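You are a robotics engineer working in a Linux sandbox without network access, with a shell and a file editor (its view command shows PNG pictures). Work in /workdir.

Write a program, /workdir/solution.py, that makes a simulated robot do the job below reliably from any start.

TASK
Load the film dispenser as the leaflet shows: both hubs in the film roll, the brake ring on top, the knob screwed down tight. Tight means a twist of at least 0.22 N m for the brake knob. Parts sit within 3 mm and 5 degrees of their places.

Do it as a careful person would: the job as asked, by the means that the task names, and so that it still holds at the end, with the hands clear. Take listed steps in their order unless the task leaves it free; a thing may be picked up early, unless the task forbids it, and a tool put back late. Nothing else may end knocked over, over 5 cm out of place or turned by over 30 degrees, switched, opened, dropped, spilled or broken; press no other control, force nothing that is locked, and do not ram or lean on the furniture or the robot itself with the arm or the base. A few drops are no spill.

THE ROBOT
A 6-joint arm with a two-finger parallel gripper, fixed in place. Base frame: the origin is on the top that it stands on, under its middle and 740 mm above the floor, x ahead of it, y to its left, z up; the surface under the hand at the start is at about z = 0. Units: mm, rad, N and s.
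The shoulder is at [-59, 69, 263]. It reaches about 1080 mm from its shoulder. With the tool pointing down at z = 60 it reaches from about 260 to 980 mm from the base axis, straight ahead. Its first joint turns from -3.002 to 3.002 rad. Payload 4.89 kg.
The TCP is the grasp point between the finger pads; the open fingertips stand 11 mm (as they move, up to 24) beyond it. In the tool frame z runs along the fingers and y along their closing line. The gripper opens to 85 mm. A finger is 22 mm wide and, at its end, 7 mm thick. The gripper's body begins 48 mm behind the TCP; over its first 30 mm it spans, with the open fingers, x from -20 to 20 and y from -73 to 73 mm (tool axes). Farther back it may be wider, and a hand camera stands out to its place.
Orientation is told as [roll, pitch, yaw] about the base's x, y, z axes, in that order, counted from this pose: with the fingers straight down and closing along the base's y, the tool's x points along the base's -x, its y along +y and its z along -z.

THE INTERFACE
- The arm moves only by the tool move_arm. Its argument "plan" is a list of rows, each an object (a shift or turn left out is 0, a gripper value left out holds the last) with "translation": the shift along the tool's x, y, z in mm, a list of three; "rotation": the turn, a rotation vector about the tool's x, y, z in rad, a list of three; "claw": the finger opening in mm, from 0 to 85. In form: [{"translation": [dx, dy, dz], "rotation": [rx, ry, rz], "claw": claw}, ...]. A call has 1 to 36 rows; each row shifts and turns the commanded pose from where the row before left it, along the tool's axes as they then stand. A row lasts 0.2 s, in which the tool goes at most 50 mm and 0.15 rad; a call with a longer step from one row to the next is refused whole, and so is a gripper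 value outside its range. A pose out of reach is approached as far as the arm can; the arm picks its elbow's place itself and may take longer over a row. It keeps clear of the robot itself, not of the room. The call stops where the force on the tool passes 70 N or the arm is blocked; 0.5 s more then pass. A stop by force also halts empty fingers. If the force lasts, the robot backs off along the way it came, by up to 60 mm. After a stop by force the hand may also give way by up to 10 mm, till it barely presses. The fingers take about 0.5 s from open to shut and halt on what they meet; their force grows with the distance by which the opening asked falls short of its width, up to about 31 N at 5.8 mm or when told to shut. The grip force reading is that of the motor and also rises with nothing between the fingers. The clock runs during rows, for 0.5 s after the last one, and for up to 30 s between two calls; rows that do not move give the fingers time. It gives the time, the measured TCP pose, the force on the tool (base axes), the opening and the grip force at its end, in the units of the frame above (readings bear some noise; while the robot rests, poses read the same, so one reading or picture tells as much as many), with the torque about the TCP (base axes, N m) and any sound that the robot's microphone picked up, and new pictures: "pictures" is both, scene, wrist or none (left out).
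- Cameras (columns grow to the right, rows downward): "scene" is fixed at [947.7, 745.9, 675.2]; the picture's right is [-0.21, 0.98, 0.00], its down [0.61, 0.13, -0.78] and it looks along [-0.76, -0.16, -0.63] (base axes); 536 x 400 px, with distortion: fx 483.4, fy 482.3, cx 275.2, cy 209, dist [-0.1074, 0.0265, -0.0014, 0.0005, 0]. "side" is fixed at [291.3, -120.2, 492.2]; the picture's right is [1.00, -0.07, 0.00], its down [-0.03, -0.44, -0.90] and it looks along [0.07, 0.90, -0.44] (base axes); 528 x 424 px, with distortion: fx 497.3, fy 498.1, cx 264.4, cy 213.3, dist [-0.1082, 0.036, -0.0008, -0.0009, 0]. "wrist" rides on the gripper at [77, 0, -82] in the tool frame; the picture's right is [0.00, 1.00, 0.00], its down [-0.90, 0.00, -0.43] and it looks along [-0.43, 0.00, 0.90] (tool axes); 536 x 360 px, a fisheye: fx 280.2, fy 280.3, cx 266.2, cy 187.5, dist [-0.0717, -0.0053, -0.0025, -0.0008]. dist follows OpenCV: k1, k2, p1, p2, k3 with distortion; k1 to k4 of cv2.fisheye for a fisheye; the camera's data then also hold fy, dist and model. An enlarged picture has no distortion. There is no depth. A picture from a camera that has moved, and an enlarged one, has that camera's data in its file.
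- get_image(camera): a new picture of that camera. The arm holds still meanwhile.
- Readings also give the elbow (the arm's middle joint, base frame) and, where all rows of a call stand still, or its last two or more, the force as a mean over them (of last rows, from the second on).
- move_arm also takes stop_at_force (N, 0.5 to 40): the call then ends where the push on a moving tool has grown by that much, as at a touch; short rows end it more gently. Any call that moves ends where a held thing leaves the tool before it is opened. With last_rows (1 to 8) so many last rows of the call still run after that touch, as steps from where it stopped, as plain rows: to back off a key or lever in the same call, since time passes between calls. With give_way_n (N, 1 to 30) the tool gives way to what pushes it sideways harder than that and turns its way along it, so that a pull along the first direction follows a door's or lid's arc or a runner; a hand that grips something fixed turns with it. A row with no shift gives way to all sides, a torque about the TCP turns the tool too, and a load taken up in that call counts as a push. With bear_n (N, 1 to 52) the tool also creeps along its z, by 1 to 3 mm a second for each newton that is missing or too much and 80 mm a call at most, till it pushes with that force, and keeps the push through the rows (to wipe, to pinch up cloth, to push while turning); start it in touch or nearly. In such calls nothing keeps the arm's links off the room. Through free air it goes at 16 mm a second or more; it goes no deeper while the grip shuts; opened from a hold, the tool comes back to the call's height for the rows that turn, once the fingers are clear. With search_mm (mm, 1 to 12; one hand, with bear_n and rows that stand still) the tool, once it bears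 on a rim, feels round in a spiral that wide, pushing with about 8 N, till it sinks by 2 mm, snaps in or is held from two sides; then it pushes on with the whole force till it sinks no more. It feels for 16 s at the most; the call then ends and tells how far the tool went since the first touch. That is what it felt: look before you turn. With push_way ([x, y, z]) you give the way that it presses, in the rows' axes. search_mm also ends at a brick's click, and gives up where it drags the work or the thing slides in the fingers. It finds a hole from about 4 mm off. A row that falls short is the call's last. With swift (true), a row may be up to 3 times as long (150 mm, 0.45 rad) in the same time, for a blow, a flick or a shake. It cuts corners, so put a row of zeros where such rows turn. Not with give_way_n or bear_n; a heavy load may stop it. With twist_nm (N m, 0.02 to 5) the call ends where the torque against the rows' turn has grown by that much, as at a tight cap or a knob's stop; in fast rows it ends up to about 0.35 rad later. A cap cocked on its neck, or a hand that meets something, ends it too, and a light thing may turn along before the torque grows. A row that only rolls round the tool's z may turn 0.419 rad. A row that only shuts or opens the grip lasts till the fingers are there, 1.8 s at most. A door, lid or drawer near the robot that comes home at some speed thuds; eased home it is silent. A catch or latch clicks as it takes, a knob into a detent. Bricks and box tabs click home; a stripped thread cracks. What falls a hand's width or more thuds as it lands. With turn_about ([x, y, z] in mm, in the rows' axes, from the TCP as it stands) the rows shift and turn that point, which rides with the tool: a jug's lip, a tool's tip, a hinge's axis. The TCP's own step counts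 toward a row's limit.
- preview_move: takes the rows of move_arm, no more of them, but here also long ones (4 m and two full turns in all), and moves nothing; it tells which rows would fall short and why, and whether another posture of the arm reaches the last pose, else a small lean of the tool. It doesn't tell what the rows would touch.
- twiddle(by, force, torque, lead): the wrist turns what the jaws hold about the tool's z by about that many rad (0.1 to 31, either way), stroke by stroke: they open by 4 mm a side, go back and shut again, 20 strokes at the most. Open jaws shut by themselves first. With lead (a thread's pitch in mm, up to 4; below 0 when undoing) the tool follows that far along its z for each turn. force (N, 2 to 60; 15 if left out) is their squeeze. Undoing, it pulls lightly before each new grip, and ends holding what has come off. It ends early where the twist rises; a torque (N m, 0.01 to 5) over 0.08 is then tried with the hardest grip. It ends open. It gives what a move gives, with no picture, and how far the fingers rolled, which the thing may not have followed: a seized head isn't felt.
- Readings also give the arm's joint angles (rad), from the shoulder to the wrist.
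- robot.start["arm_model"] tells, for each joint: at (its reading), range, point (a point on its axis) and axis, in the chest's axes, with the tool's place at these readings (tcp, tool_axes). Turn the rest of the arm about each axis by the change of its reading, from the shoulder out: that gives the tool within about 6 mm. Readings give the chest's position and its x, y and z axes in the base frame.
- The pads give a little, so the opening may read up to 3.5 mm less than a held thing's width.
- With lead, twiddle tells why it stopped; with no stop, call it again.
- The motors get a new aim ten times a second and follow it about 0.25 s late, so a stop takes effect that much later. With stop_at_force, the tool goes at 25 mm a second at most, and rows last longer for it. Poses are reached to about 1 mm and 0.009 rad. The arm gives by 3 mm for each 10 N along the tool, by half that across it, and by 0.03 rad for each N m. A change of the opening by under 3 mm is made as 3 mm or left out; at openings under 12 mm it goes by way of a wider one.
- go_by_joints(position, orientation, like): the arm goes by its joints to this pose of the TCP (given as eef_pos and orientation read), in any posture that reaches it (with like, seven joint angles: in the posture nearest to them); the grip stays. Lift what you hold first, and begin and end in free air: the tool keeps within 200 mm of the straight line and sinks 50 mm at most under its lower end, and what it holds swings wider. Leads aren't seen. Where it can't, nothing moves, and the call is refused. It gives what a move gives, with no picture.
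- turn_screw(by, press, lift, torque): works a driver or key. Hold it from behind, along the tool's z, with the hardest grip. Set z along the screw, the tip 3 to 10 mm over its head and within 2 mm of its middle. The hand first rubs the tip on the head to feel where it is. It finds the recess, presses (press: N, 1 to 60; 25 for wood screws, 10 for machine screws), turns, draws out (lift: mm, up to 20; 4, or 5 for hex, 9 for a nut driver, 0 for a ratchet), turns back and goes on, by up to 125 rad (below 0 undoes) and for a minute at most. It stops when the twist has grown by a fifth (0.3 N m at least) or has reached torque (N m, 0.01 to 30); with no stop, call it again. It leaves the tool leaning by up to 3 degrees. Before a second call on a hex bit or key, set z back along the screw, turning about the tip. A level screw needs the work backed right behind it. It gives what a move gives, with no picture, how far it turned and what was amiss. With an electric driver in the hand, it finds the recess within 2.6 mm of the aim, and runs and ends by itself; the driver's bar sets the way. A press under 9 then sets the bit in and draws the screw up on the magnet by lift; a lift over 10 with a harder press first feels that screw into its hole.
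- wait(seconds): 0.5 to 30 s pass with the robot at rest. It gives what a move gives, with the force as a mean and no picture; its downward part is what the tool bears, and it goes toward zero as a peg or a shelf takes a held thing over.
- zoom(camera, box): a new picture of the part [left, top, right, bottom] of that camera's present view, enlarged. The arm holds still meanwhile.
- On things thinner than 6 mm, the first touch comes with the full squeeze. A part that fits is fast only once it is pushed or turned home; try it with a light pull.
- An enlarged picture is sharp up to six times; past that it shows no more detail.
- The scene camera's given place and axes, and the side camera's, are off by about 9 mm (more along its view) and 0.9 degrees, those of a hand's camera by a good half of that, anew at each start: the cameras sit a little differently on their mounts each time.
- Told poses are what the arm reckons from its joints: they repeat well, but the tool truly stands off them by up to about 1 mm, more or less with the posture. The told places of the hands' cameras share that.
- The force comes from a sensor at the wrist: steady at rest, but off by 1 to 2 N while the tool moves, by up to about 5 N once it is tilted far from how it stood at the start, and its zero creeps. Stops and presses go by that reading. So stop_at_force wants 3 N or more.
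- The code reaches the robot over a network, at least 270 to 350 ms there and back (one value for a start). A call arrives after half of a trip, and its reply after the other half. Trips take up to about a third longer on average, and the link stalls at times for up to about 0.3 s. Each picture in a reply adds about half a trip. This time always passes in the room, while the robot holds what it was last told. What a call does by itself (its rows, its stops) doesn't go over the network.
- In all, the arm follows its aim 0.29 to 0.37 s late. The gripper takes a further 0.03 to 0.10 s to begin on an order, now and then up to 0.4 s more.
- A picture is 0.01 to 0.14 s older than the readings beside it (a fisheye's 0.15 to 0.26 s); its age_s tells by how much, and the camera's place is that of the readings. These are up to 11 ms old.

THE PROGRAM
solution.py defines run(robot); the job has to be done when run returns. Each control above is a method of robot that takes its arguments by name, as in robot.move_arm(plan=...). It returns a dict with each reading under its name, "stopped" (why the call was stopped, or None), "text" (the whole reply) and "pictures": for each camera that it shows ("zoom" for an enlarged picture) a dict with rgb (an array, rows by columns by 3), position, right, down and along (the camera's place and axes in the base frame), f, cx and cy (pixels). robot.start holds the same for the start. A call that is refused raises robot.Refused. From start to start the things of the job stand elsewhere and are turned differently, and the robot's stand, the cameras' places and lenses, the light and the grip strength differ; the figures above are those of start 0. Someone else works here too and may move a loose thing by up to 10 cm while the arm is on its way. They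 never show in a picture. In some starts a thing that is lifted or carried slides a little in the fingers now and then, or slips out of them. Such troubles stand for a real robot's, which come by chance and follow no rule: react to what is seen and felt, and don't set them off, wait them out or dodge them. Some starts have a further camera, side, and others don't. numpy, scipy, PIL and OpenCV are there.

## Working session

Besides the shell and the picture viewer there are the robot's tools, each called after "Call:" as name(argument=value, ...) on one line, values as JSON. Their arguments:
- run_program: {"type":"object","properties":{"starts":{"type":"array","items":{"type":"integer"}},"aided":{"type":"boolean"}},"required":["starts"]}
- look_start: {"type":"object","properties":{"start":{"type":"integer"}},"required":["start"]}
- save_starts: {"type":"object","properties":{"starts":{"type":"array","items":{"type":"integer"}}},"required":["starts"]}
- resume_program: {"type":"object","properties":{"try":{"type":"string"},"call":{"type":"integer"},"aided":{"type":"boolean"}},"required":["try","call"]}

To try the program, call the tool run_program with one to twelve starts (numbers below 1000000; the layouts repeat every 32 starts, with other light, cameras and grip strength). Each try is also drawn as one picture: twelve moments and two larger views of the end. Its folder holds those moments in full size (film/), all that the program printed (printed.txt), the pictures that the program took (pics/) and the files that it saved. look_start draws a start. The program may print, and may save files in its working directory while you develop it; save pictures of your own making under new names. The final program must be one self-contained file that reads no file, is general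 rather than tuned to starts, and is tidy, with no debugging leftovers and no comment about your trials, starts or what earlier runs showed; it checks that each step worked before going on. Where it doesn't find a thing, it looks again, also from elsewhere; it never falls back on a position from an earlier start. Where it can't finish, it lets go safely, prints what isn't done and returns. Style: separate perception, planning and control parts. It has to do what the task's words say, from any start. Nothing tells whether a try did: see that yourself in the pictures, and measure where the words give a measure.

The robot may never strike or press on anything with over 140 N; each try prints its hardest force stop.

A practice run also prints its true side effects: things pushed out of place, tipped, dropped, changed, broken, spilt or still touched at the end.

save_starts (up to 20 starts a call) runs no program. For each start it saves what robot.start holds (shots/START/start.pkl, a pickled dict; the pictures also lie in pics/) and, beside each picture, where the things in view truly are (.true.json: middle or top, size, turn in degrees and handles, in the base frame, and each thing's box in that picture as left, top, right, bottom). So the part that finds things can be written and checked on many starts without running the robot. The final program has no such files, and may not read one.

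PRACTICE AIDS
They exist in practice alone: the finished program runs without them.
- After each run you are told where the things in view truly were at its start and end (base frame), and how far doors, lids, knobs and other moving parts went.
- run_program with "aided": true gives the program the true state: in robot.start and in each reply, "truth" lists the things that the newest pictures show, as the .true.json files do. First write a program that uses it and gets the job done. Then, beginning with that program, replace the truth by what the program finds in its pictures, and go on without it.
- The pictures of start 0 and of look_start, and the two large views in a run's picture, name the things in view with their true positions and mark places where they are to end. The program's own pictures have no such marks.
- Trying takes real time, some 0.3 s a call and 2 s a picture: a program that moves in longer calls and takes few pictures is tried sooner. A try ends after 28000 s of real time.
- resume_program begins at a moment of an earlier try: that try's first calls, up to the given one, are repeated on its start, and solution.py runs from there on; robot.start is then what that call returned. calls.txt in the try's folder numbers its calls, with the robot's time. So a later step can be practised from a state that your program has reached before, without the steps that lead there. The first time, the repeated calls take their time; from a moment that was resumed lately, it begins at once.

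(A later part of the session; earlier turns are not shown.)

```bash
cd /workdir; cat dev/src/03_fit.py
```

```text
# ======================================================================================
# Perception
# ======================================================================================

# Bounds on log(red / green), log(blue / green) and log(brightness), each counted from the bench's own.
COLOURS = {
    "black": ((-0.25, -0.35, -9), (0.35, 0.2, -0.75)),
    "white": ((-0.12, -0.12, -0.7), (0.12, 0.12, 9)),
    "film": ((-0.17, -0.08, -1.2), (-0.04, 0.025, 0.3)),
    "orange": ((0.33, -9, -1.5), (1.3, -0.45, 9)),
    "green": ((-9, -9, -2), (-0.22, -0.15, 9)),
    "red": ((0.5, -0.28, -2), (9, 0.2, 9)),
    "blue": ((-9, 0.16, -2), (0.0, 9, 9))}


class View:
    """A picture with its lens, the camera's pose, and the (solid, pose) pairs that may block the sight."""

    def __init__(self, picture, mount_error=None):
        self.rgb = picture["rgb"]
        self.shape = np.array(self.rgb.shape[1::-1])
        self.lens = np.array([[picture["f"], 0, picture["cx"]],
                              [0, picture.get("fy", picture["f"]), picture["cy"]], [0, 0, 1.0]])
        self.distortion = np.array(picture.get("dist", np.zeros(5)), float)
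        self.fisheye = picture.get("model") == "fisheye"
        axes = np.column_stack([picture["right"], picture["down"], picture["along"]])
        self.told = frame(Rotation.from_matrix(axes).as_matrix(), picture["position"])
        self.pose = self.told if mount_error is None else self.told @ mount_error
        self.blockers = []
        self._gradients = {}

    @property
    def eye(self):
        return self.pose[:3, 3]

    def project(self, points):
        """Pixels of the points; those far outside the lens's field land far outside the picture."""
        local = apply(np.linalg.inv(self.pose), np.reshape(points, (-1, 3)))
        ahead = unit(local)[:, 2] > (0.7 if self.distortion.any() and not self.fisheye else 0.25)
        flat = local[:, :2] / np.where(ahead, local[:, 2], np.inf)[:, None]
        square = (flat ** 2).sum(axis=1, keepdims=True)
        if self.fisheye:
            angle = np.arctan(np.sqrt(square))
            flat = unit(flat) * angle * np.polyval([*self.distortion[::-1], 1], angle ** 2)
        else:
            k1, k2, p1, p2, k3 = self.distortion
            flat = flat * (np.polyval([k3, k2, k1, 1], square) + 2 * flat @ [[p2], [p1]]) + square * [p2, p1]
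        return np.where(ahead[:, None], flat * self.lens.diagonal()[:2] + self.lens[:2, 2], -1e4)

    def rays(self, pixels):
        undistort = cv2.fisheye.undistortPoints if self.fisheye else cv2.undistortPoints
        flat = undistort(np.array(pixels, float).reshape(-1, 1, 2), self.lens, self.distortion)[:, 0]
        return unit(np.column_stack([flat, np.ones(len(flat))])) @ self.pose[:3, :3].T

    def at_height(self, pixels, z):
        """Where the pixels' sight lines come down to that height."""
        rays = self.rays(pixels)
        return self.eye + rays * (z - self.eye[2]) / np.minimum(rays[:, 2:], -1e-3)

    def holds(self, pixels, border=0):
        return ((pixels >= border) & (pixels <= self.shape - 1 - border)).all(axis=-1)

    def scale(self, point):
        """Pixels to a millimetre at that point."""
        return self.lens[0, 0] / length(point - self.eye)

    def blocked(self, points):
        hidden = np.zeros(len(points), bool)
        for solid, pose in self.blockers:
            back = np.linalg.inv(pose)
            hidden |= solid.crosses(point_of(back, self.eye), apply(back, points))
        return hidden

    @cached_property
    def tones(self):
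        red, green, blue = np.log(cv2.GaussianBlur(self.rgb.astype(np.float32), (0, 0), 1.0) + 5).transpose(2, 0, 1)
        tones = np.dstack([red - green, blue - green, np.max([red, green, blue], axis=0)])
        greys = tones[(np.abs(tones[..., :2] - (0, -0.04)) < (0.17, 0.2)).all(axis=2)]
        if len(greys) < 100:
            return tones - (0, 0, 5)
        return tones - np.median(greys[greys[:, 2] > np.percentile(greys[:, 2], 90) - 0.6], axis=0)

    def shows(self, colour):
        """One where the picture has that colour, else zero."""
        low, high = COLOURS[colour]
        return ((self.tones > low) & (self.tones < high)).all(axis=2).astype(np.float32)

    def gradients(self, shrink=1):
        """Colour gradients (along columns, along rows) in units of the picture's grain."""
        if shrink not in self._gradients:
            image = np.log(self.rgb.astype(np.float32) + 25)
            image = cv2.resize(image, None, fx=1 / shrink, fy=1 / shrink, interpolation=cv2.INTER_AREA)
            image = cv2.GaussianBlur(image, (0, 0), 1.0 if shrink == 1 else 0.5)
            image = 2 * image - image.mean(axis=2, keepdims=True)      # hue counts more than shade
            across, down = cv2.Scharr(image, -1, 1, 0) / 32, cv2.Scharr(image, -1, 0, 1) / 32
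            grain = float(np.median(length(across))) + 0.001
            self._gradients[shrink] = across / grain, down / grain
        return self._gradients[shrink]


def sample(image, pixels):
    """The image at an (m x n x 2) array of pixels; zero outside."""
    return cv2.remap(image, pixels.astype(np.float32), None, cv2.INTER_LINEAR)


def outline(thing, pose, view, spacing):
    """Visible points of the thing's outline and lines, so many pixels apart: in its frame, as pixels, and their normals."""
    eye = point_of(np.linalg.inv(pose), view.eye)
    rims = np.vstack([solid.rim(eye) for solid in thing.solids])
    edges = np.vstack([rims] + thing.lines)
    ends = np.cumsum(length(unit(edges[:, 1] - eye) - unit(edges[:, 0] - eye))) * view.lens[0, 0]
    along = np.interp(np.arange(0, ends[-1], spacing), np.r_[0, ends], np.arange(len(ends) + 1))
    index = np.minimum(along.astype(int), len(ends) - 1)
    way = edges[index, 1] - edges[index, 0]
    points = edges[index, 0] + way * (along - index)[:, None]
    # The rim of a part of one colour does not stand out against the part itself.
    beyond = np.where((index < len(rims)) & (thing in PARTS), np.inf, 0.0)
    bare = ~np.any([solid.crosses(eye, points, beyond) for solid in thing.solids], axis=0)
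    points, way = points[bare], way[bare]
    pixels = view.project(apply(pose, points))
    tangents = unit(view.project(apply(pose, points + 0.1 * unit(way))) - pixels)
    seen = ~view.blocked(apply(pose, points)) & view.holds(pixels, 3)
    return points[seen], pixels[seen], tangents[seen, ::-1] * [1, -1]


def edge_offsets(view, pixels, normals, reach):
    """For each outline pixel: the way along its normal to the likeliest edge, and whether there is one."""
    steps = np.arange(-np.ceil(reach) - 1, np.ceil(reach) + 2)
    tangents = normals[:, ::-1] * [1, -1]
    spots = pixels[:, None] + steps[:, None] * normals[:, None]
    across, down = (np.mean([sample(gradient, spots + side * tangents[:, None]) for side in (-3, 0, 3)], axis=0)
                    for gradient in view.gradients())
    strength, askew = (length(across * way[:, None, :1] + down * way[:, None, 1:]) for way in (normals, tangents))
    before, here, after = strength[:, :-2], strength[:, 1:-1], strength[:, 2:]
    peaks = (here >= before) & (here > after) & (here > 1.8) & (here > 2.5 * askew[:, 1:-1])
    merit = peaks * np.sqrt(here) * np.exp(-(steps[1:-1] / reach) ** 2)
    best = np.arange(len(pixels)), merit.argmax(axis=1)
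    bend = np.minimum(before[best] - 2 * here[best] + after[best], -1e-6)
    return steps[1:-1][best[1]] + np.clip(0.5 * (before[best] - after[best]) / bend, -1, 1), peaks[best]


def support(thing, pose, view):
    """The share of the thing's visible outline that has an edge right on it."""
    points, pixels, normals = outline(thing, pose, view, 3)
    if len(points) < 50:
        return 0.0
    offsets, found = edge_offsets(view, pixels, normals, 3.0)
    return float(np.mean(found & (np.abs(offsets) < 1.5)))


def refine(thing, guess, view, slack, reaches=(4.0, 2.5, 1.5, 1.0, 0.6, 0.6)):
    """Draw the outline onto the picture's edges. slack: how far each of the six freedoms may be off."""
    change = np.zeros(6)
    slack = np.asarray(slack, float)
    probes = np.diag([0.01] * 3 + [1e-4] * 3)
    for reach in reaches:
        pose = nudged(guess, change)
        points, pixels, normals = outline(thing, pose, view, 3)
        if len(points) < 30:
            break
        reach = float(np.clip(reach * view.scale(point_of(pose, thing.middle)), 2.5, 40))
        offsets, found = edge_offsets(view, pixels, normals, reach)
        slopes = np.column_stack([((view.project(apply(nudged(guess, change + probe), points)) - pixels)
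                                   * normals).sum(axis=1) / probe.sum() for probe in probes])
        step = np.zeros(6)
        for width in reach * np.array([0.6, 0.4, 0.25, 0.2]):
            weights = 0.3 * found / (1 + ((offsets - slopes @ step) / width) ** 2) ** 2
            step = np.linalg.solve(slopes.T @ (weights[:, None] * slopes) + np.diag(slack ** -2),
                                   slopes.T @ (weights * offsets) - change / slack ** 2)
        change = change + step
    return nudged(guess, change)


class OutlineSearch:
    """Slides outlines over a coarse copy of a picture to where edges run the same way."""
    SHRINK, WAYS = 3, 12

    def __init__(self, view, reach):
        self.view = view
        self.reach = int(np.clip(reach / self.SHRINK, 2, 70))
        across, down = view.gradients(self.SHRINK)
        self.maps = []
        for x, y, _ in heading(np.arange(self.WAYS) * np.pi / self.WAYS):
            strength = np.maximum(length(across * x + down * y) - 1.5 * length(down * x - across * y), 0)
            near = cv2.dilate((strength / (strength + 6)).astype(np.float32), np.ones((3, 3)))
            self.maps.append(np.pad(cv2.GaussianBlur(near, (0, 0), 1.0), (self.reach, self.reach + 1)))

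    def slide(self, thing, pose):
        """(merit, pose) after the best level shift."""
        _, pixels, normals = outline(thing, pose, self.view, 9)
        if len(pixels) < 20:
            return 0.0, pose
        ways = np.round(bearing(normals) / np.pi * self.WAYS).astype(int) % self.WAYS
        side = 2 * self.reach + 1
        merit = sum(self.maps[way][row:row + side, column:column + side]
                    for way, (column, row) in zip(ways, (pixels / self.SHRINK).astype(int))) / (len(pixels) + 10)
        shift = (np.array(np.unravel_index(merit.argmax(), merit.shape))[::-1] - self.reach) * self.SHRINK
        middle = point_of(pose, thing.middle)
        return float(merit.max()), shifted(pose, self.view.at_height(self.view.project(middle) + shift, middle[2])[0] - middle)


def colour_share(thing, pose, view):
    """The share of the thing's visible bulk that has its colour."""
    body = max(thing.solids[:2], key=lambda solid: solid.volume).points
    middle = body.mean(axis=0)
    points = apply(pose, np.vstack([middle + share * (body - middle) for share in (0.4, 0.8)]))
    pixels = view.project(points)
    pixels = pixels[view.holds(pixels) & ~view.blocked(points)]
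    if len(pixels) == 0:
        return 0.0
    return float(sum(sample(view.shows(colour), pixels[None]).mean() for colour in thing.colours))


@dataclass
class Match:
    pose: np.ndarray
    merit: float


def match(thing, guess, view, slack):
    """The refined pose, with a merit from 0 to 1 for how well edges and colour bear it out."""
    pose = refine(thing, guess, view, slack)
    at_its_height = np.exp(-((pose[2, 3] - guess[2, 3]) / (9 * slack[2])) ** 2)
    return Match(pose, support(thing, pose, view) * min(1.0, 0.5 + 3 * colour_share(thing, pose, view)) * at_its_height)


def best_match(thing, guesses, search, slack):
    slid = sorted((search.slide(thing, guess) for guess in guesses), key=lambda found: -found[0])
    return max((match(thing, pose, search.view, slack) for _, pose in slid[:6]), key=lambda found: found.merit)


def attitudes(thing, tilts):
    """The axes that tell apart how the thing looks at these tilts."""
    for tilt in tilts:
        lying = 0 < tilt < np.pi
        spins = np.arange(0, thing.period - 0.01, np.pi / 6 if lying else np.pi / 12) if thing.period else [0.0]
        for yaw, spin in product(all_round(16) if lying else [0.0], spins):
            yield turn("z", yaw) @ turn("y", tilt) @ turn("z", spin)


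SURE, LIKELY = 0.8, 0.6                                    # merits of a match
STANDING = (10, 10, 1.0, 0.003, 0.003, 0.3)                # slacks: flat on a surface of known height,
LYING = (10, 10, 1.5, 0.04, 0.04, 0.3)                     # on its side,
ANYHOW = (10, 10, 10, 0.3, 0.3, 0.3)                       # or propped against something


def recognise(thing, view, spot, reach, floors, standing=STANDING):
    """The best match for the thing within reach of the spot, however it lies on one of the floors."""
    search = OutlineSearch(view, reach * view.scale(spot))
    trials = [((0.0,), standing)]
    if thing in PARTS:
        trials += [(thing.rests[1:], LYING), (np.arange(0.35, np.pi / 2 if thing.reversible else np.pi, 0.4), ANYHOW)]
    best = Match(frame(origin=spot), 0.0)
    for tilts, slack in trials:
        guesses = [thing.resting(axes, spot, floor) for axes in attitudes(thing, tilts) for floor in floors]
        found = best_match(thing, guesses, search, slack)
        if found.merit > best.merit + 0.08:
            best = found
        if best.merit > SURE:
            break
    return best


PLAN_STEP = 6.0
PLAN_GRID = np.stack(np.meshgrid(np.arange(-500, 1250, PLAN_STEP), np.arange(-1150, 1150, PLAN_STEP), [0.0]), axis=-1)[:, :, 0]


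def from_above(view, image, height):
    """The image laid out on the plan grid, as if all that it shows were at that height."""
    return sample(image, view.project(PLAN_GRID + height * UP).reshape(PLAN_GRID.shape[:2] + (2,)))


def colour_spots(thing, view):
    """Places where a patch of the thing's colour and size stands out, the likeliest first."""
    spots, merits = [], []
    radius = min(thing.size, 60.0 if thing not in PARTS else 28.0) / PLAN_STEP
    for colour, height in zip(thing.colours, (thing.solids[0].points[:, 2].mean(), thing.points[:, 2].max())):
        plan = from_above(view, view.shows(colour), height)
        merit = cv2.GaussianBlur(plan, (0, 0), 0.6 * radius) - cv2.GaussianBlur(plan, (0, 0), 2.2 * radius)
        peaks = (merit > 0.12) & (merit == ndimage.maximum_filter(merit, int(3 * radius)))
        spots.append(PLAN_GRID[peaks] + height * UP)
        merits.append(merit[peaks] * (1.0 if colour == thing.colours[0] else 0.6))
    spots = np.vstack(spots)[np.argsort(-np.concatenate(merits))]
    return spots[~view.blocked(spots)]


def find_leaflet(view):
    """The pose at which the leaflet's coloured prints fall on patches of their colours."""
    prints = []
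    for colour, places in LEAFLET_PRINT.items():
        image = view.shows(colour)
        for point in apply(LEAFLET_FACE, [(u, v, 0) for u, v in places]):
            near = cv2.dilate(from_above(view, image, point[2]), np.ones((3, 3)))
            prints.append((point, cv2.GaussianBlur(near, (0, 0), 1.0)))
    best = Match(frame(), 0.0)
    for axes in turn("z", all_round(180)):
        merit = sum(np.roll(plan, -np.round((axes @ point)[1::-1] / PLAN_STEP).astype(int), axis=(0, 1))
                    for point, plan in prints) / len(prints)
        if merit.max() > best.merit:
            best = Match(frame(axes, PLAN_GRID.reshape(-1, 3)[merit.argmax()]), float(merit.max()))
    return best
```

```bash
cd /workdir; cat dev/src/04_eyes.py dev/src/05_plan.py
```

```text
class Eyes:
    """Takes pictures and finds things in them. Positions come from the wrist camera; fixed cameras give hints."""

    def __init__(self, robot, arm, room):
        self.robot, self.arm, self.room = robot, arm, room
        self.fixed = [camera for camera in robot.start["pictures"] if camera != "wrist"]
        self.finder = View(robot.start["pictures"]["wrist"])
        self.mount = np.linalg.inv(arm.pose) @ self.finder.told
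        self.mount_error = np.eye(4)
        self.standing = (15, 15, 15, 0.03, 0.03, 0.3)      # loose until the mount is calibrated

    def wrist_view(self, picture, subject):
        view = View(picture, self.mount_error)
        view.blockers = self.room.blockers(subject) + self.arm.blockers(subject)
        return view

    def wide(self, camera="wrist", subject=None):
        picture = self.robot.get_image(camera=camera)["pictures"][camera]
        if camera == "wrist":
            return self.wrist_view(picture, subject)
        view = View(picture)
        view.blockers = self.room.blockers(subject)
        return view

    def close_up(self, subject, points, margin):
        """An enlarged wrist picture of the points and a margin round them; None if they are out of view."""
        self.finder.pose = self.arm.pose @ self.mount @ self.mount_error
        pixels = self.finder.project(points)
        pixels = pixels[self.finder.holds(pixels)]
        if len(pixels) < len(points) / 3:
            return None
        border = margin * self.finder.scale(points.mean(axis=0)) + 8
        corners = np.clip([pixels.min(axis=0) - border, pixels.max(axis=0) + border], 0, self.finder.shape)
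        reply = self.robot.zoom(camera="wrist", box=corners.astype(int).ravel().tolist())
        return self.wrist_view(reply["pictures"]["zoom"], subject)

    def confirm(self, thing, pose, reach, slack=None):
        """The thing's pose if it is seen within reach of this one, else None."""
        view = self.close_up(thing, apply(pose, thing.points), reach)
        if view is None:
            return None
        search = OutlineSearch(view, reach * view.scale(point_of(pose, thing.middle)))
        slack = slack or (self.standing if tilt_of(pose) < 0.02 else LYING)
        found = max((match(thing, guess, view, slack) for guess in (pose, search.slide(thing, pose)[1])),
                    key=lambda found: found.merit)
        return found.pose if found.merit > LIKELY else None

    def examine(self, thing, spot, reach=45.0):
        """The thing's pose if it lies within reach of the spot in any way, else None."""
        view = self.close_up(thing, spot + thing.size * np.vstack([np.eye(3), -np.eye(3)]), reach)
        if view is None:
            return None
        found = recognise(thing, view, spot, reach, self.room.floors_near(thing, spot), self.standing)
        return found.pose if found.merit > LIKELY else None

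    def spots(self, thing, camera):
        spots = colour_spots(thing, self.wide(camera, thing))
        return spots[self.room.on_bench(spots)]

    def scan(self, thing):
        """The thing's pose if it is seen anywhere from here, else None."""
        for spot in self.spots(thing, "wrist")[:3]:
            pose = self.examine(thing, spot)
            if pose is not None:
                return pose
        return None

    def on_spindle(self, part):
        """The part's pose if it is on the spindle at any height, else None."""
        for top in (part.seat + 9, SPINDLE_TOP):
            guesses = [frame(axes, self.room.spindle + height * UP)
                       for axes in attitudes(part, (0.0,)) for height in np.arange(part.seat, top, 4)]
            view = self.close_up(part, np.vstack([apply(guesses[end], part.points) for end in (0, -1)]), 8)
            if view is not None:
                found = best_match(part, guesses, OutlineSearch(view, 0), (1, 1, 4, 0.01, 0.01, 0.3))
                if found.merit > LIKELY:
                    return found.pose
        return None

    def in_hand(self, load):
        """The load with its pose in the fingers as now seen, or None."""
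        part, pose = load.part, self.arm.pose @ load.pose
        view = self.close_up(part, apply(pose, part.points), 12)
        slack = (3, 3, 3, 0.05, 0.05, 0.05)
        found = match(part, pose, view, slack)
        if found.merit < SURE:
            pads = fingertip(self.arm.opening) - 8
            slips = [self.arm.pose @ frame(turn("y", swing), (pads + sag) * UP) @ shifted(load.pose, -pads * UP)
                     for swing, sag in product(np.arange(-0.45, 0.5, 0.15), (0, 4, 8))]
            search = OutlineSearch(view, 12 * view.scale(pose[:3, 3]))
            found = max(found, best_match(part, slips, search, slack), key=lambda found: found.merit)
        return Load(part, np.linalg.inv(self.arm.pose) @ found.pose) if found.merit > LIKELY else None

    def calibrate(self, looks):
        """Find how the camera truly sits from (tool pose, seen dispenser pose) pairs; gives the dispenser's pose."""
        marks = np.vstack([DISPENSER.blocks[0].corners(), SPINDLE_TOP * UP, (0, 84, 130)])
        seen = [apply(np.linalg.inv(tool @ self.mount @ self.mount_error) @ pose, marks) for tool, pose in looks]

        def standing_at(x, y, z, yaw):
            return frame(turn("z", yaw), (x, y, z))

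        def misfit(values):
            mount, points = self.mount @ nudged(np.eye(4), values[:6]), apply(standing_at(*values[6:]), marks)
            misses = [(unit(apply(np.linalg.inv(tool @ mount), points)) - unit(sight)) * length(sight)[:, None]
                      for (tool, _), sight in zip(looks, seen)]
            return np.r_[np.ravel(misses), values[:3] / 15, values[3:6] / 0.02, values[8] / 0.5]

        first = looks[0][1]
        values = least_squares(misfit, np.r_[np.zeros(6), first[:2, 3], 0, bearing(first[:3, 0])], loss="soft_l1").x
        self.mount_error, self.standing = nudged(np.eye(4), values[:6]), STANDING
        return standing_at(*values[6:])


# ======================================================================================
# Planning
# ======================================================================================

LEAST_GAP, GOOD_GAP = 3.0, 30.0
TIP_GAP = 2.0                # between the fingertips and what lies under them
STANDOFF = 55.0              # the last stretch to a grip, along the fingers
HOVER = SPINDLE_TOP + 22     # the height of a part's foot while it is carried


class Kinematics:
    """The arm's joints and links for given poses of the tool, from the model that the robot tells."""
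    LINK_RADII = np.array([62, 62, 55, 40, 40, 40, 40, 55, 62, 62])

    def __init__(self, start):
        model = start["arm_model"]
        real = [index for index, axis in enumerate(model["axis"]) if any(axis)]
        point, axis, self.ranges = (np.array(model[key], float)[real] for key in ("point", "axis", "range"))
        self.shoulder = point[0] + start["chest position"]
        self.upper_arm, self.forearm = length(np.cross(np.diff(point[1:4], axis=0), axis[1]))
        self.offset = (point[4] - point[0]) @ axis[1]
        self.wrist = abs((point[5] - point[4]) @ axis[4])
        self.hand = (model["tcp"] - point[4]) @ axis[5]

    def solve(self, tools):
        """Joint angles (n x 6), how far they stay from their limits (n), and centres of the links (n x 10 x 3)."""
        along = tools[:, :3, 2]
        outer = tools[:, :3, 3] - self.hand * along - self.shoulder
        radius = np.maximum(length(outer[:, :2]), self.offset)
        base = bearing(outer) - np.arcsin(self.offset / radius)
        ahead, aside = heading(base), heading(base + np.pi / 2)
        back = unit(np.cross(aside, along))
        inner = outer + self.wrist * back
        out, up = (inner * ahead).sum(axis=1), inner[:, 2]
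        bend = np.arccos(np.clip((out ** 2 + up ** 2 - self.upper_arm ** 2 - self.forearm ** 2)
                                 / (2 * self.upper_arm * self.forearm), -1, 1))
        lift = np.arctan2(out, up) - np.arctan2(self.forearm * np.sin(bend), self.upper_arm + self.forearm * np.cos(bend))
        pitch = np.arctan2(-(along * ahead).sum(axis=1), -along[:, 2])
        roll = np.arctan2(-(back * tools[:, :3, 1]).sum(axis=1), (back * tools[:, :3, 0]).sum(axis=1))
        joints = np.column_stack([base, lift, bend, lift + bend - pitch, np.arccos((along * aside).sum(axis=1)), roll])
        spare = np.minimum(joints - self.ranges[:, 0], (self.ranges[:, 1] - joints) * (1, 1, 3, 1, 1, 1))
        spare = np.minimum(spare.min(axis=1), radius / self.offset - 1.1)
        elbow = self.upper_arm * (np.sin(lift)[:, None] * ahead + np.cos(lift)[:, None] * UP)
        forearm = [elbow + share * (inner - self.offset * aside - elbow) for share in np.linspace(1, 0, 7)]
        return joints, spare, self.shoulder + np.stack([outer, inner, *forearm, elbow + self.offset * aside], axis=1)

    def roll(self, tool):
        return self.solve(tool[None])[0][0, 5]

    def within_reach(self, tool):
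        """The pose, shifted towards the robot or away from it until the joints have room."""
        outward = heading(bearing(tool[:3, 3] - self.shoulder))
        steps = np.array(sorted(range(-200, 101, 10), key=abs))
        tools = shifted(tool, steps[:, None] * outward)
        return tools[np.minimum(self.solve(tools)[1], 0.2).argmax()]


class Room:
    """Where the leaflet, the dispenser and the loose parts were last seen."""

    def __init__(self):
        self.leaflet = None
        self.places = {}
        self.loaded = 0
        self.landmarks = []      # points that are known to be on the bench

    @property
    def stack(self):
        return dispenser_with(self.loaded)

    @property
    def spindle(self):
        return self.places[self.stack][:3, 3]

    def note(self, thing, pose):
        if thing not in self.places:
            self.landmarks.append(pose[:3, 3] * (1, 1, 0))
        self.places[thing] = pose

    def count_loaded(self, part):
        self.places.pop(part, None)
        pose = self.places.pop(self.stack)
        self.loaded += 1
        self.places[self.stack] = pose

    def fixtures(self):
        fixtures = [(block, np.eye(4)) for block in STAND]
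        if self.leaflet is not None:
            card = Block(tuple(np.subtract(LEAFLET_CARD.low, 8)), tuple(np.add(LEAFLET_CARD.high, 8)))
            fixtures += [(card, self.leaflet @ LEAFLET_FACE), (LEAFLET_PROP, self.leaflet), (WALL, self.leaflet)]
        return fixtures

    def blockers(self, subject):
        blockers = [(solid, pose) for thing, pose in self.places.items() if thing is not subject for solid in thing.solids]
        blockers.append((Convex(STAND[0].corners()), np.eye(4)))
        if self.leaflet is not None:
            blockers.append((Convex(LEAFLET_CARD.corners()), self.leaflet @ LEAFLET_FACE))
        return blockers

    def on_bench(self, points):
        return BENCH.distance(apply(np.linalg.inv(self.leaflet), points)) < 0

    def floors_near(self, thing, spot):
        """The heights of the surfaces that the thing may lie on near the spot."""
        if thing in PARTS and self.stack in self.places:
            local = point_of(np.linalg.inv(self.places[self.stack]), spot * (1, 1, 0))
            if DISPENSER.blocks[0].distance(local) < 30:
                return 0.0, PLATE_TOP
        return (0.0,)

    def free_spots(self, part, shoulder):
        """A few roomy places on the bench at a handy distance from the robot."""
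        marks = np.array(self.landmarks)
        spots = np.unique(np.round((marks[:, None, None] + marks[:, None] + marks).reshape(-1, 3) / 90) * 30, axis=0)
        blocks = self.fixtures() + [(block, pose) for thing, pose in self.places.items() if thing is not part
                                    for block in thing.blocks]
        gap = np.min([block.distance(apply(np.linalg.inv(pose), spots)) for block, pose in blocks], axis=0)
        merit = np.minimum(gap, 150) - 0.5 * np.maximum(np.abs(length(spots[:, :2] - shoulder[:2]) - 560) - 100, 0)
        return spots[np.argsort(-merit)[:9:3]]


@dataclass
class Pick:
    tool: np.ndarray             # where the fingers close
    width: float                 # of the part between them
    release_tilt: float = None   # the part's tilt when it is set down again; None if it goes on the spindle


def waist_grips(part, leans=np.linspace(-0.9, 0.9, 25)):
    """Tool poses in the part's frame that hold it deep by its waist."""
    radius, bottom, _ = part.waist
    grips = []
    for lean in leans:
        axes = tool_axes(0.0, lean)
        side = -1 if lean >= 0 else 1                  # the pad's lowest corner
        corner = (-side * PAD_HALF_WIDTH * max(0.0, 1 - abs(lean) / 0.6), 0, bottom + TIP_GAP)
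        grips.append(frame(axes, corner - axes @ (side * PAD_HALF_WIDTH, 0, fingertip(2 * radius))))
    return np.array(grips)


def girth_grips(part):
    """Tool poses in the part's frame that hold it across its widest band, from all sides."""
    radius, bottom, top = part.girth
    tip = fingertip(2 * radius)
    return np.array([frame(axes, (bottom + top) / 2 * UP - axes @ (x, 0, tip - depth))
                     for axes in tool_axes(0.0, all_round(48)) for x, depth in ((0, 11), (0, 6), (-6, 4), (6, 4))])


def upright(part, pose):
    """The same pose, with a part whose ends are alike counted as the right way up."""
    return pose @ frame(turn("x", np.pi), 2 * part.middle) if part.reversible and pose[2, 2] < 0 else pose


def squared(pose):
    """The same pose of a round part, turned about its axis until its y axis is level."""
    return frame(turn("z", bearing(pose[:3, 2])) @ turn("y", tilt_of(pose)), pose[:3, 3])


def realigned(tool, before, after):
    """The tool pose that goes along with a round part from one pose to another, without turning about its axis."""
    axes = Rotation.align_vectors([after[:3, 2]], [before[:3, 2]])[0].as_matrix()
    return frame(axes, after[:3, 3] - axes @ before[:3, 3]) @ tool


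class Planner:
    """Chooses grips, viewpoints and routes that the arm can reach and that keep it clear of everything."""

    def __init__(self, kinematics, room, arm):
        self.kinematics, self.room, self.arm = kinematics, room, arm

    def gaps(self, tools, links, opening, load=None, places=None):
        """Clearance of each obstacle (rows) from the hand, the arm and the load at each pose (columns)."""
        hand = hand_model(round(opening))
        cargo = np.vstack([apply(load.pose, skin) for skin in load.part.skins]) if load else np.empty((0, 3))
        outer = np.vstack([hand.skin, hand.tips, cargo])
        backs = np.linalg.inv(tools)

        def from_links(block, back):
            return (block.distance(apply(back, links)) - Kinematics.LINK_RADII).min(axis=1)

        def from_hand(points):
            return np.min([block.distance(points).min(axis=1) for block in hand.blocks], axis=0)

        upper_arm = links[:, -1:] + np.linspace(0, 1, 8)[:, None] * (self.kinematics.shoulder - links[:, -2:-1])
        rows = [np.minimum(apply(tools, hand.skin)[..., 2].min(axis=1), (links[..., 2] - Kinematics.LINK_RADII).min(axis=1)),
                from_hand(apply(backs, upper_arm)) - 65]
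        for block, pose in self.room.fixtures():
            back = np.linalg.inv(pose)
            row = from_links(block, back)
            near = block.distance(point_of(back @ tools, -60 * UP)) < 220
            row[near] = np.minimum(row[near], block.distance(apply(back @ tools[near], outer)).min(axis=1))
            rows.append(row)
        for thing, pose in (self.room.places if places is None else places).items():
            back = np.linalg.inv(pose)
            for block, skin in zip(thing.blocks, thing.skins):
                row = from_links(block, back)
                near = block.distance(point_of(back @ tools, -60 * UP)) < 220
                row[near] = np.min([row[near], from_hand(apply(backs[near] @ pose, skin)),
                                    block.distance(apply(back @ tools[near], cargo)).min(axis=1, initial=np.inf)], axis=0)
                rows.append(row)
        return np.array(rows)

    def cost(self, tools, opening, load=None, places=None):
        """How awkward each of the poses is; infinite where it cannot be taken."""
        flat = tools.reshape(-1, 4, 4)
        joints, spare, links = self.kinematics.solve(flat)
        usable = (spare > 0.1) & (flat[:, 2, 2] < -0.35)
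        gaps = self.gaps(flat[usable], links[usable], opening, load, places)
        cost = np.full(len(flat), np.inf)
        cost[usable] = np.where(gaps < LEAST_GAP, np.inf, 6 * np.maximum(1 - gaps / GOOD_GAP, 0) ** 3).sum(axis=0)
        cost += (4 * np.maximum(1 - spare / 0.6, 0) ** 2 + np.arccos(np.clip(-flat[:, 2, 2], -1, 1))
                 + 0.03 * np.abs(joints[:, 5] - self.kinematics.roll(self.arm.pose)))
        for failed in self.arm.missed:
            cost += 5 * (length(apply(flat, np.eye(3) * 100) - apply(failed, np.eye(3) * 100)).max(axis=1) < 70)
        return cost.reshape(tools.shape[:-2])

    def others(self, part):
        return {thing: pose for thing, pose in self.room.places.items() if thing is not part}

    def threading(self, part, grips):
        """For each grip and each yaw: the tool pose with the part on its seat, and the cost of getting it there."""
        tools = frame(turn("z", all_round(24)), self.room.spindle + part.seat * UP) @ grips[:, None]
        places = self.others(part)
        places[DISPENSER] = places.pop(self.room.stack)
        opening = 2 * part.waist[0] + 20
        cost = self.cost(tools, opening, places=places) + self.cost(self.hover(part, tools), opening, places=places)
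        cost += self.cost(shifted(tools, (HOVER - part.seat) * UP), opening, places={})
        if part is KNOB:     # leave the wrist room for the first turn
            cost += 0.5 * np.abs(self.kinematics.solve(tools.reshape(-1, 4, 4))[0][:, 5] + 2).reshape(cost.shape)
        return tools, cost

    def hover(self, part, seated):
        """The pose above and beside the spindle from which the camera sees the dispenser past the held part."""
        above = shifted(seated, (HOVER - part.seat) * UP)
        camera, sight = point_of(above, WRIST_CAMERA), above[..., :3, :3] @ (-0.13, 0, 1)
        seen = camera + sight * (SPINDLE_TOP / 2 - camera[..., 2:]) / np.minimum(sight[..., 2:], -0.3)
        return shifted(above, (self.room.spindle - seen) * (1, 1, 0))

    def setting_down(self, part, grips, tilt, width):
        """For each grip and each way of resting the part on a free spot: the tool pose and its cost."""
        spots = self.room.free_spots(part, self.kinematics.shoulder)
        rests = np.array([part.resting(axes @ turn("y", lean), spot)
                          for spot in spots for lean in {tilt, -tilt} for axes in turn("z", all_round(8))])
        tools = rests @ grips[:, None]
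        return tools, self.gripping_cost(part, tools, width)

    def gripping_cost(self, part, tools, width):
        cost = np.full(tools.shape[:-2], np.inf)
        clear = apply(tools, hand_model(round(width)).tips)[..., 2].min(axis=-1) > 0.3
        opening = approach_opening(width)
        cost[clear] = self.cost(tools[clear], opening, places=self.others(part)) + 5 * np.abs(tools[clear][:, 2, 1])
        clear = np.isfinite(cost)
        cost[clear] += self.cost(tools[clear] @ frame(origin=-STANDOFF * UP), opening, places=self.others(part))
        return cost

    def best_pick(self, part, grips, width, release, spins):
        """The grip that is handiest both to take and for what follows, as a tool pose; None if there is none."""
        body = hand_model(round(width)).blocks[4:]
        skin = apply(np.linalg.inv(grips), np.vstack(part.skins))
        grips = grips[np.min([block.distance(skin).min(axis=1) for block in body], axis=0) > 0.5]
        tools = squared(upright(part, self.room.places[part])) @ frame(turn("z", all_round(spins))) @ grips[:, None]
        cost = self.gripping_cost(part, tools, width)
        usable = np.isfinite(cost).any(axis=1)
        _, onward = (self.threading(part, grips[usable]) if release is None
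                     else self.setting_down(part, grips[usable], release, width))
        cost[usable] += onward.min(axis=1, keepdims=True)
        return cheapest(tools, cost)

    def pick(self, part):
        """How to take the part: for the spindle if it can be, else to set it down in a better way."""
        tilt = tilt_of(upright(part, self.room.places[part]))
        ways = [(girth_grips(part), part.girth, release) for release in part.releases if release < tilt - 0.3]
        if tilt < 1.0:
            for_spindle = waist_grips(part, [0.0]) if part is KNOB else waist_grips(part)
            ways = [(for_spindle, part.waist, None), (waist_grips(part), part.waist, 0.0)] + ways
        for grips, (radius, _, _), release in ways:
            tool = self.best_pick(part, grips, 2 * radius, release, 2 if np.sin(tilt) > 0.85 else 24)
            if tool is not None:
                return Pick(tool, 2 * radius, release)
        return None

    def viewpoint(self, target, aim, lean=0.0, roll=None):
        """A pose that has the target at the point aim of the tool frame, near that lean and wrist roll if it can be."""
        leans = np.array([-0.6, -0.3, 0.0, 0.3, 0.6])[:, None]
        axes = tool_axes(all_round(24), leans)
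        tools = frame(axes, target - axes @ np.array(aim, float))
        cost = self.cost(tools, self.arm.opening, self.arm.load) + 3 * np.abs(leans - lean)
        cost[self.lowest(tools) < HOVER] = np.inf
        if roll is not None:
            cost += np.abs(self.kinematics.solve(tools.reshape(-1, 4, 4))[0][:, 5] - roll).reshape(cost.shape)
        return cheapest(tools, cost)

    def lowest(self, tools):
        """The height of the lowest point of the fingers and their load."""
        points = hand_model(round(self.arm.opening)).tips
        if self.arm.load:
            points = np.vstack([points, apply(self.arm.load.pose, self.arm.load.part.points)])
        return apply(tools, points)[..., 2].min(axis=-1)

    def sweep(self, start, end):
        """Closely spaced poses from one to the other, turning the way round that the wrist allows."""
        (first, last), _, _ = self.kinematics.solve(np.array([start, end]))
        allowed = (last[0] - first[0]) - (last[5] - first[5])
        swing = allowed + wrapped(yaw_of(end) - yaw_of(start) - allowed)
        rest = rotation_vector((turn("z", swing) @ start[:3, :3]).T @ end[:3, :3])
        shift = end[:3, 3] - start[:3, 3]
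        count = int(max(length(shift) / 12, np.hypot(swing, length(rest)) / 0.045)) + 1
        shares = np.arange(1, count + 1)[:, None] / count
        return frame(turn("z", swing * shares[:, 0]) @ start[:3, :3] @ Rotation.from_rotvec(rest * shares).as_matrix(),
                     start[:3, 3] + shares * shift)

    def detours(self, start, goal):
        """Lists of corners to pass on the way, the plainest first."""
        if length((goal - start)[:2, 3]) < 60:
            yield []
        for height, tuck in product((HOVER, 290, 350), (0, 60, 150)):
            ends = [shifted(pose, max(height - self.lowest(pose), 0) * UP) for pose in (start, goal)]
            radii = [length((pose[:3, 3] - self.kinematics.shoulder)[:2]) for pose in ends]
            ends = [self.kinematics.within_reach(self.at_radius(pose, radius + np.clip(500 - radius, -tuck, tuck)))
                    for pose, radius in zip(ends, radii)]
            yield ends
            way = self.sweep(*ends)
            for radius in (max(radii) + 20, 500):
                yield [ends[0], self.at_radius(way[len(way) // 2], radius), ends[1]]

    def at_radius(self, pose, radius):
        out = (pose[:3, 3] - self.kinematics.shoulder) * (1, 1, 0)
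        return shifted(pose, radius * unit(out) - out)

    def route(self, goal):
        """Legs of closely spaced poses that lead from here to the goal, or None."""
        start = self.arm.pose
        for corners in self.detours(start, goal):
            legs = [self.sweep(a, b) for a, b in zip([start] + corners, corners + [goal])]
            tools = np.concatenate([start[None]] + legs)
            joints, spare, links = self.kinematics.solve(tools)
            if spare.min() < min(0.06, spare[0] - 0.01) or np.abs(np.diff(joints[:, 5])).max() > 1:
                continue
            gaps = self.gaps(tools, links, self.arm.opening, self.arm.load)
            if (gaps.min(axis=1) > np.minimum(gaps[:, [0, -1]].min(axis=1), 17) - 2).all():
                return legs
        return None


def approach_opening(width):
    return min(width + 22, WIDEST_OPENING)


def cheapest(tools, cost):
    return tools[np.unravel_index(cost.argmin(), cost.shape)] if np.isfinite(cost).any() else None
```

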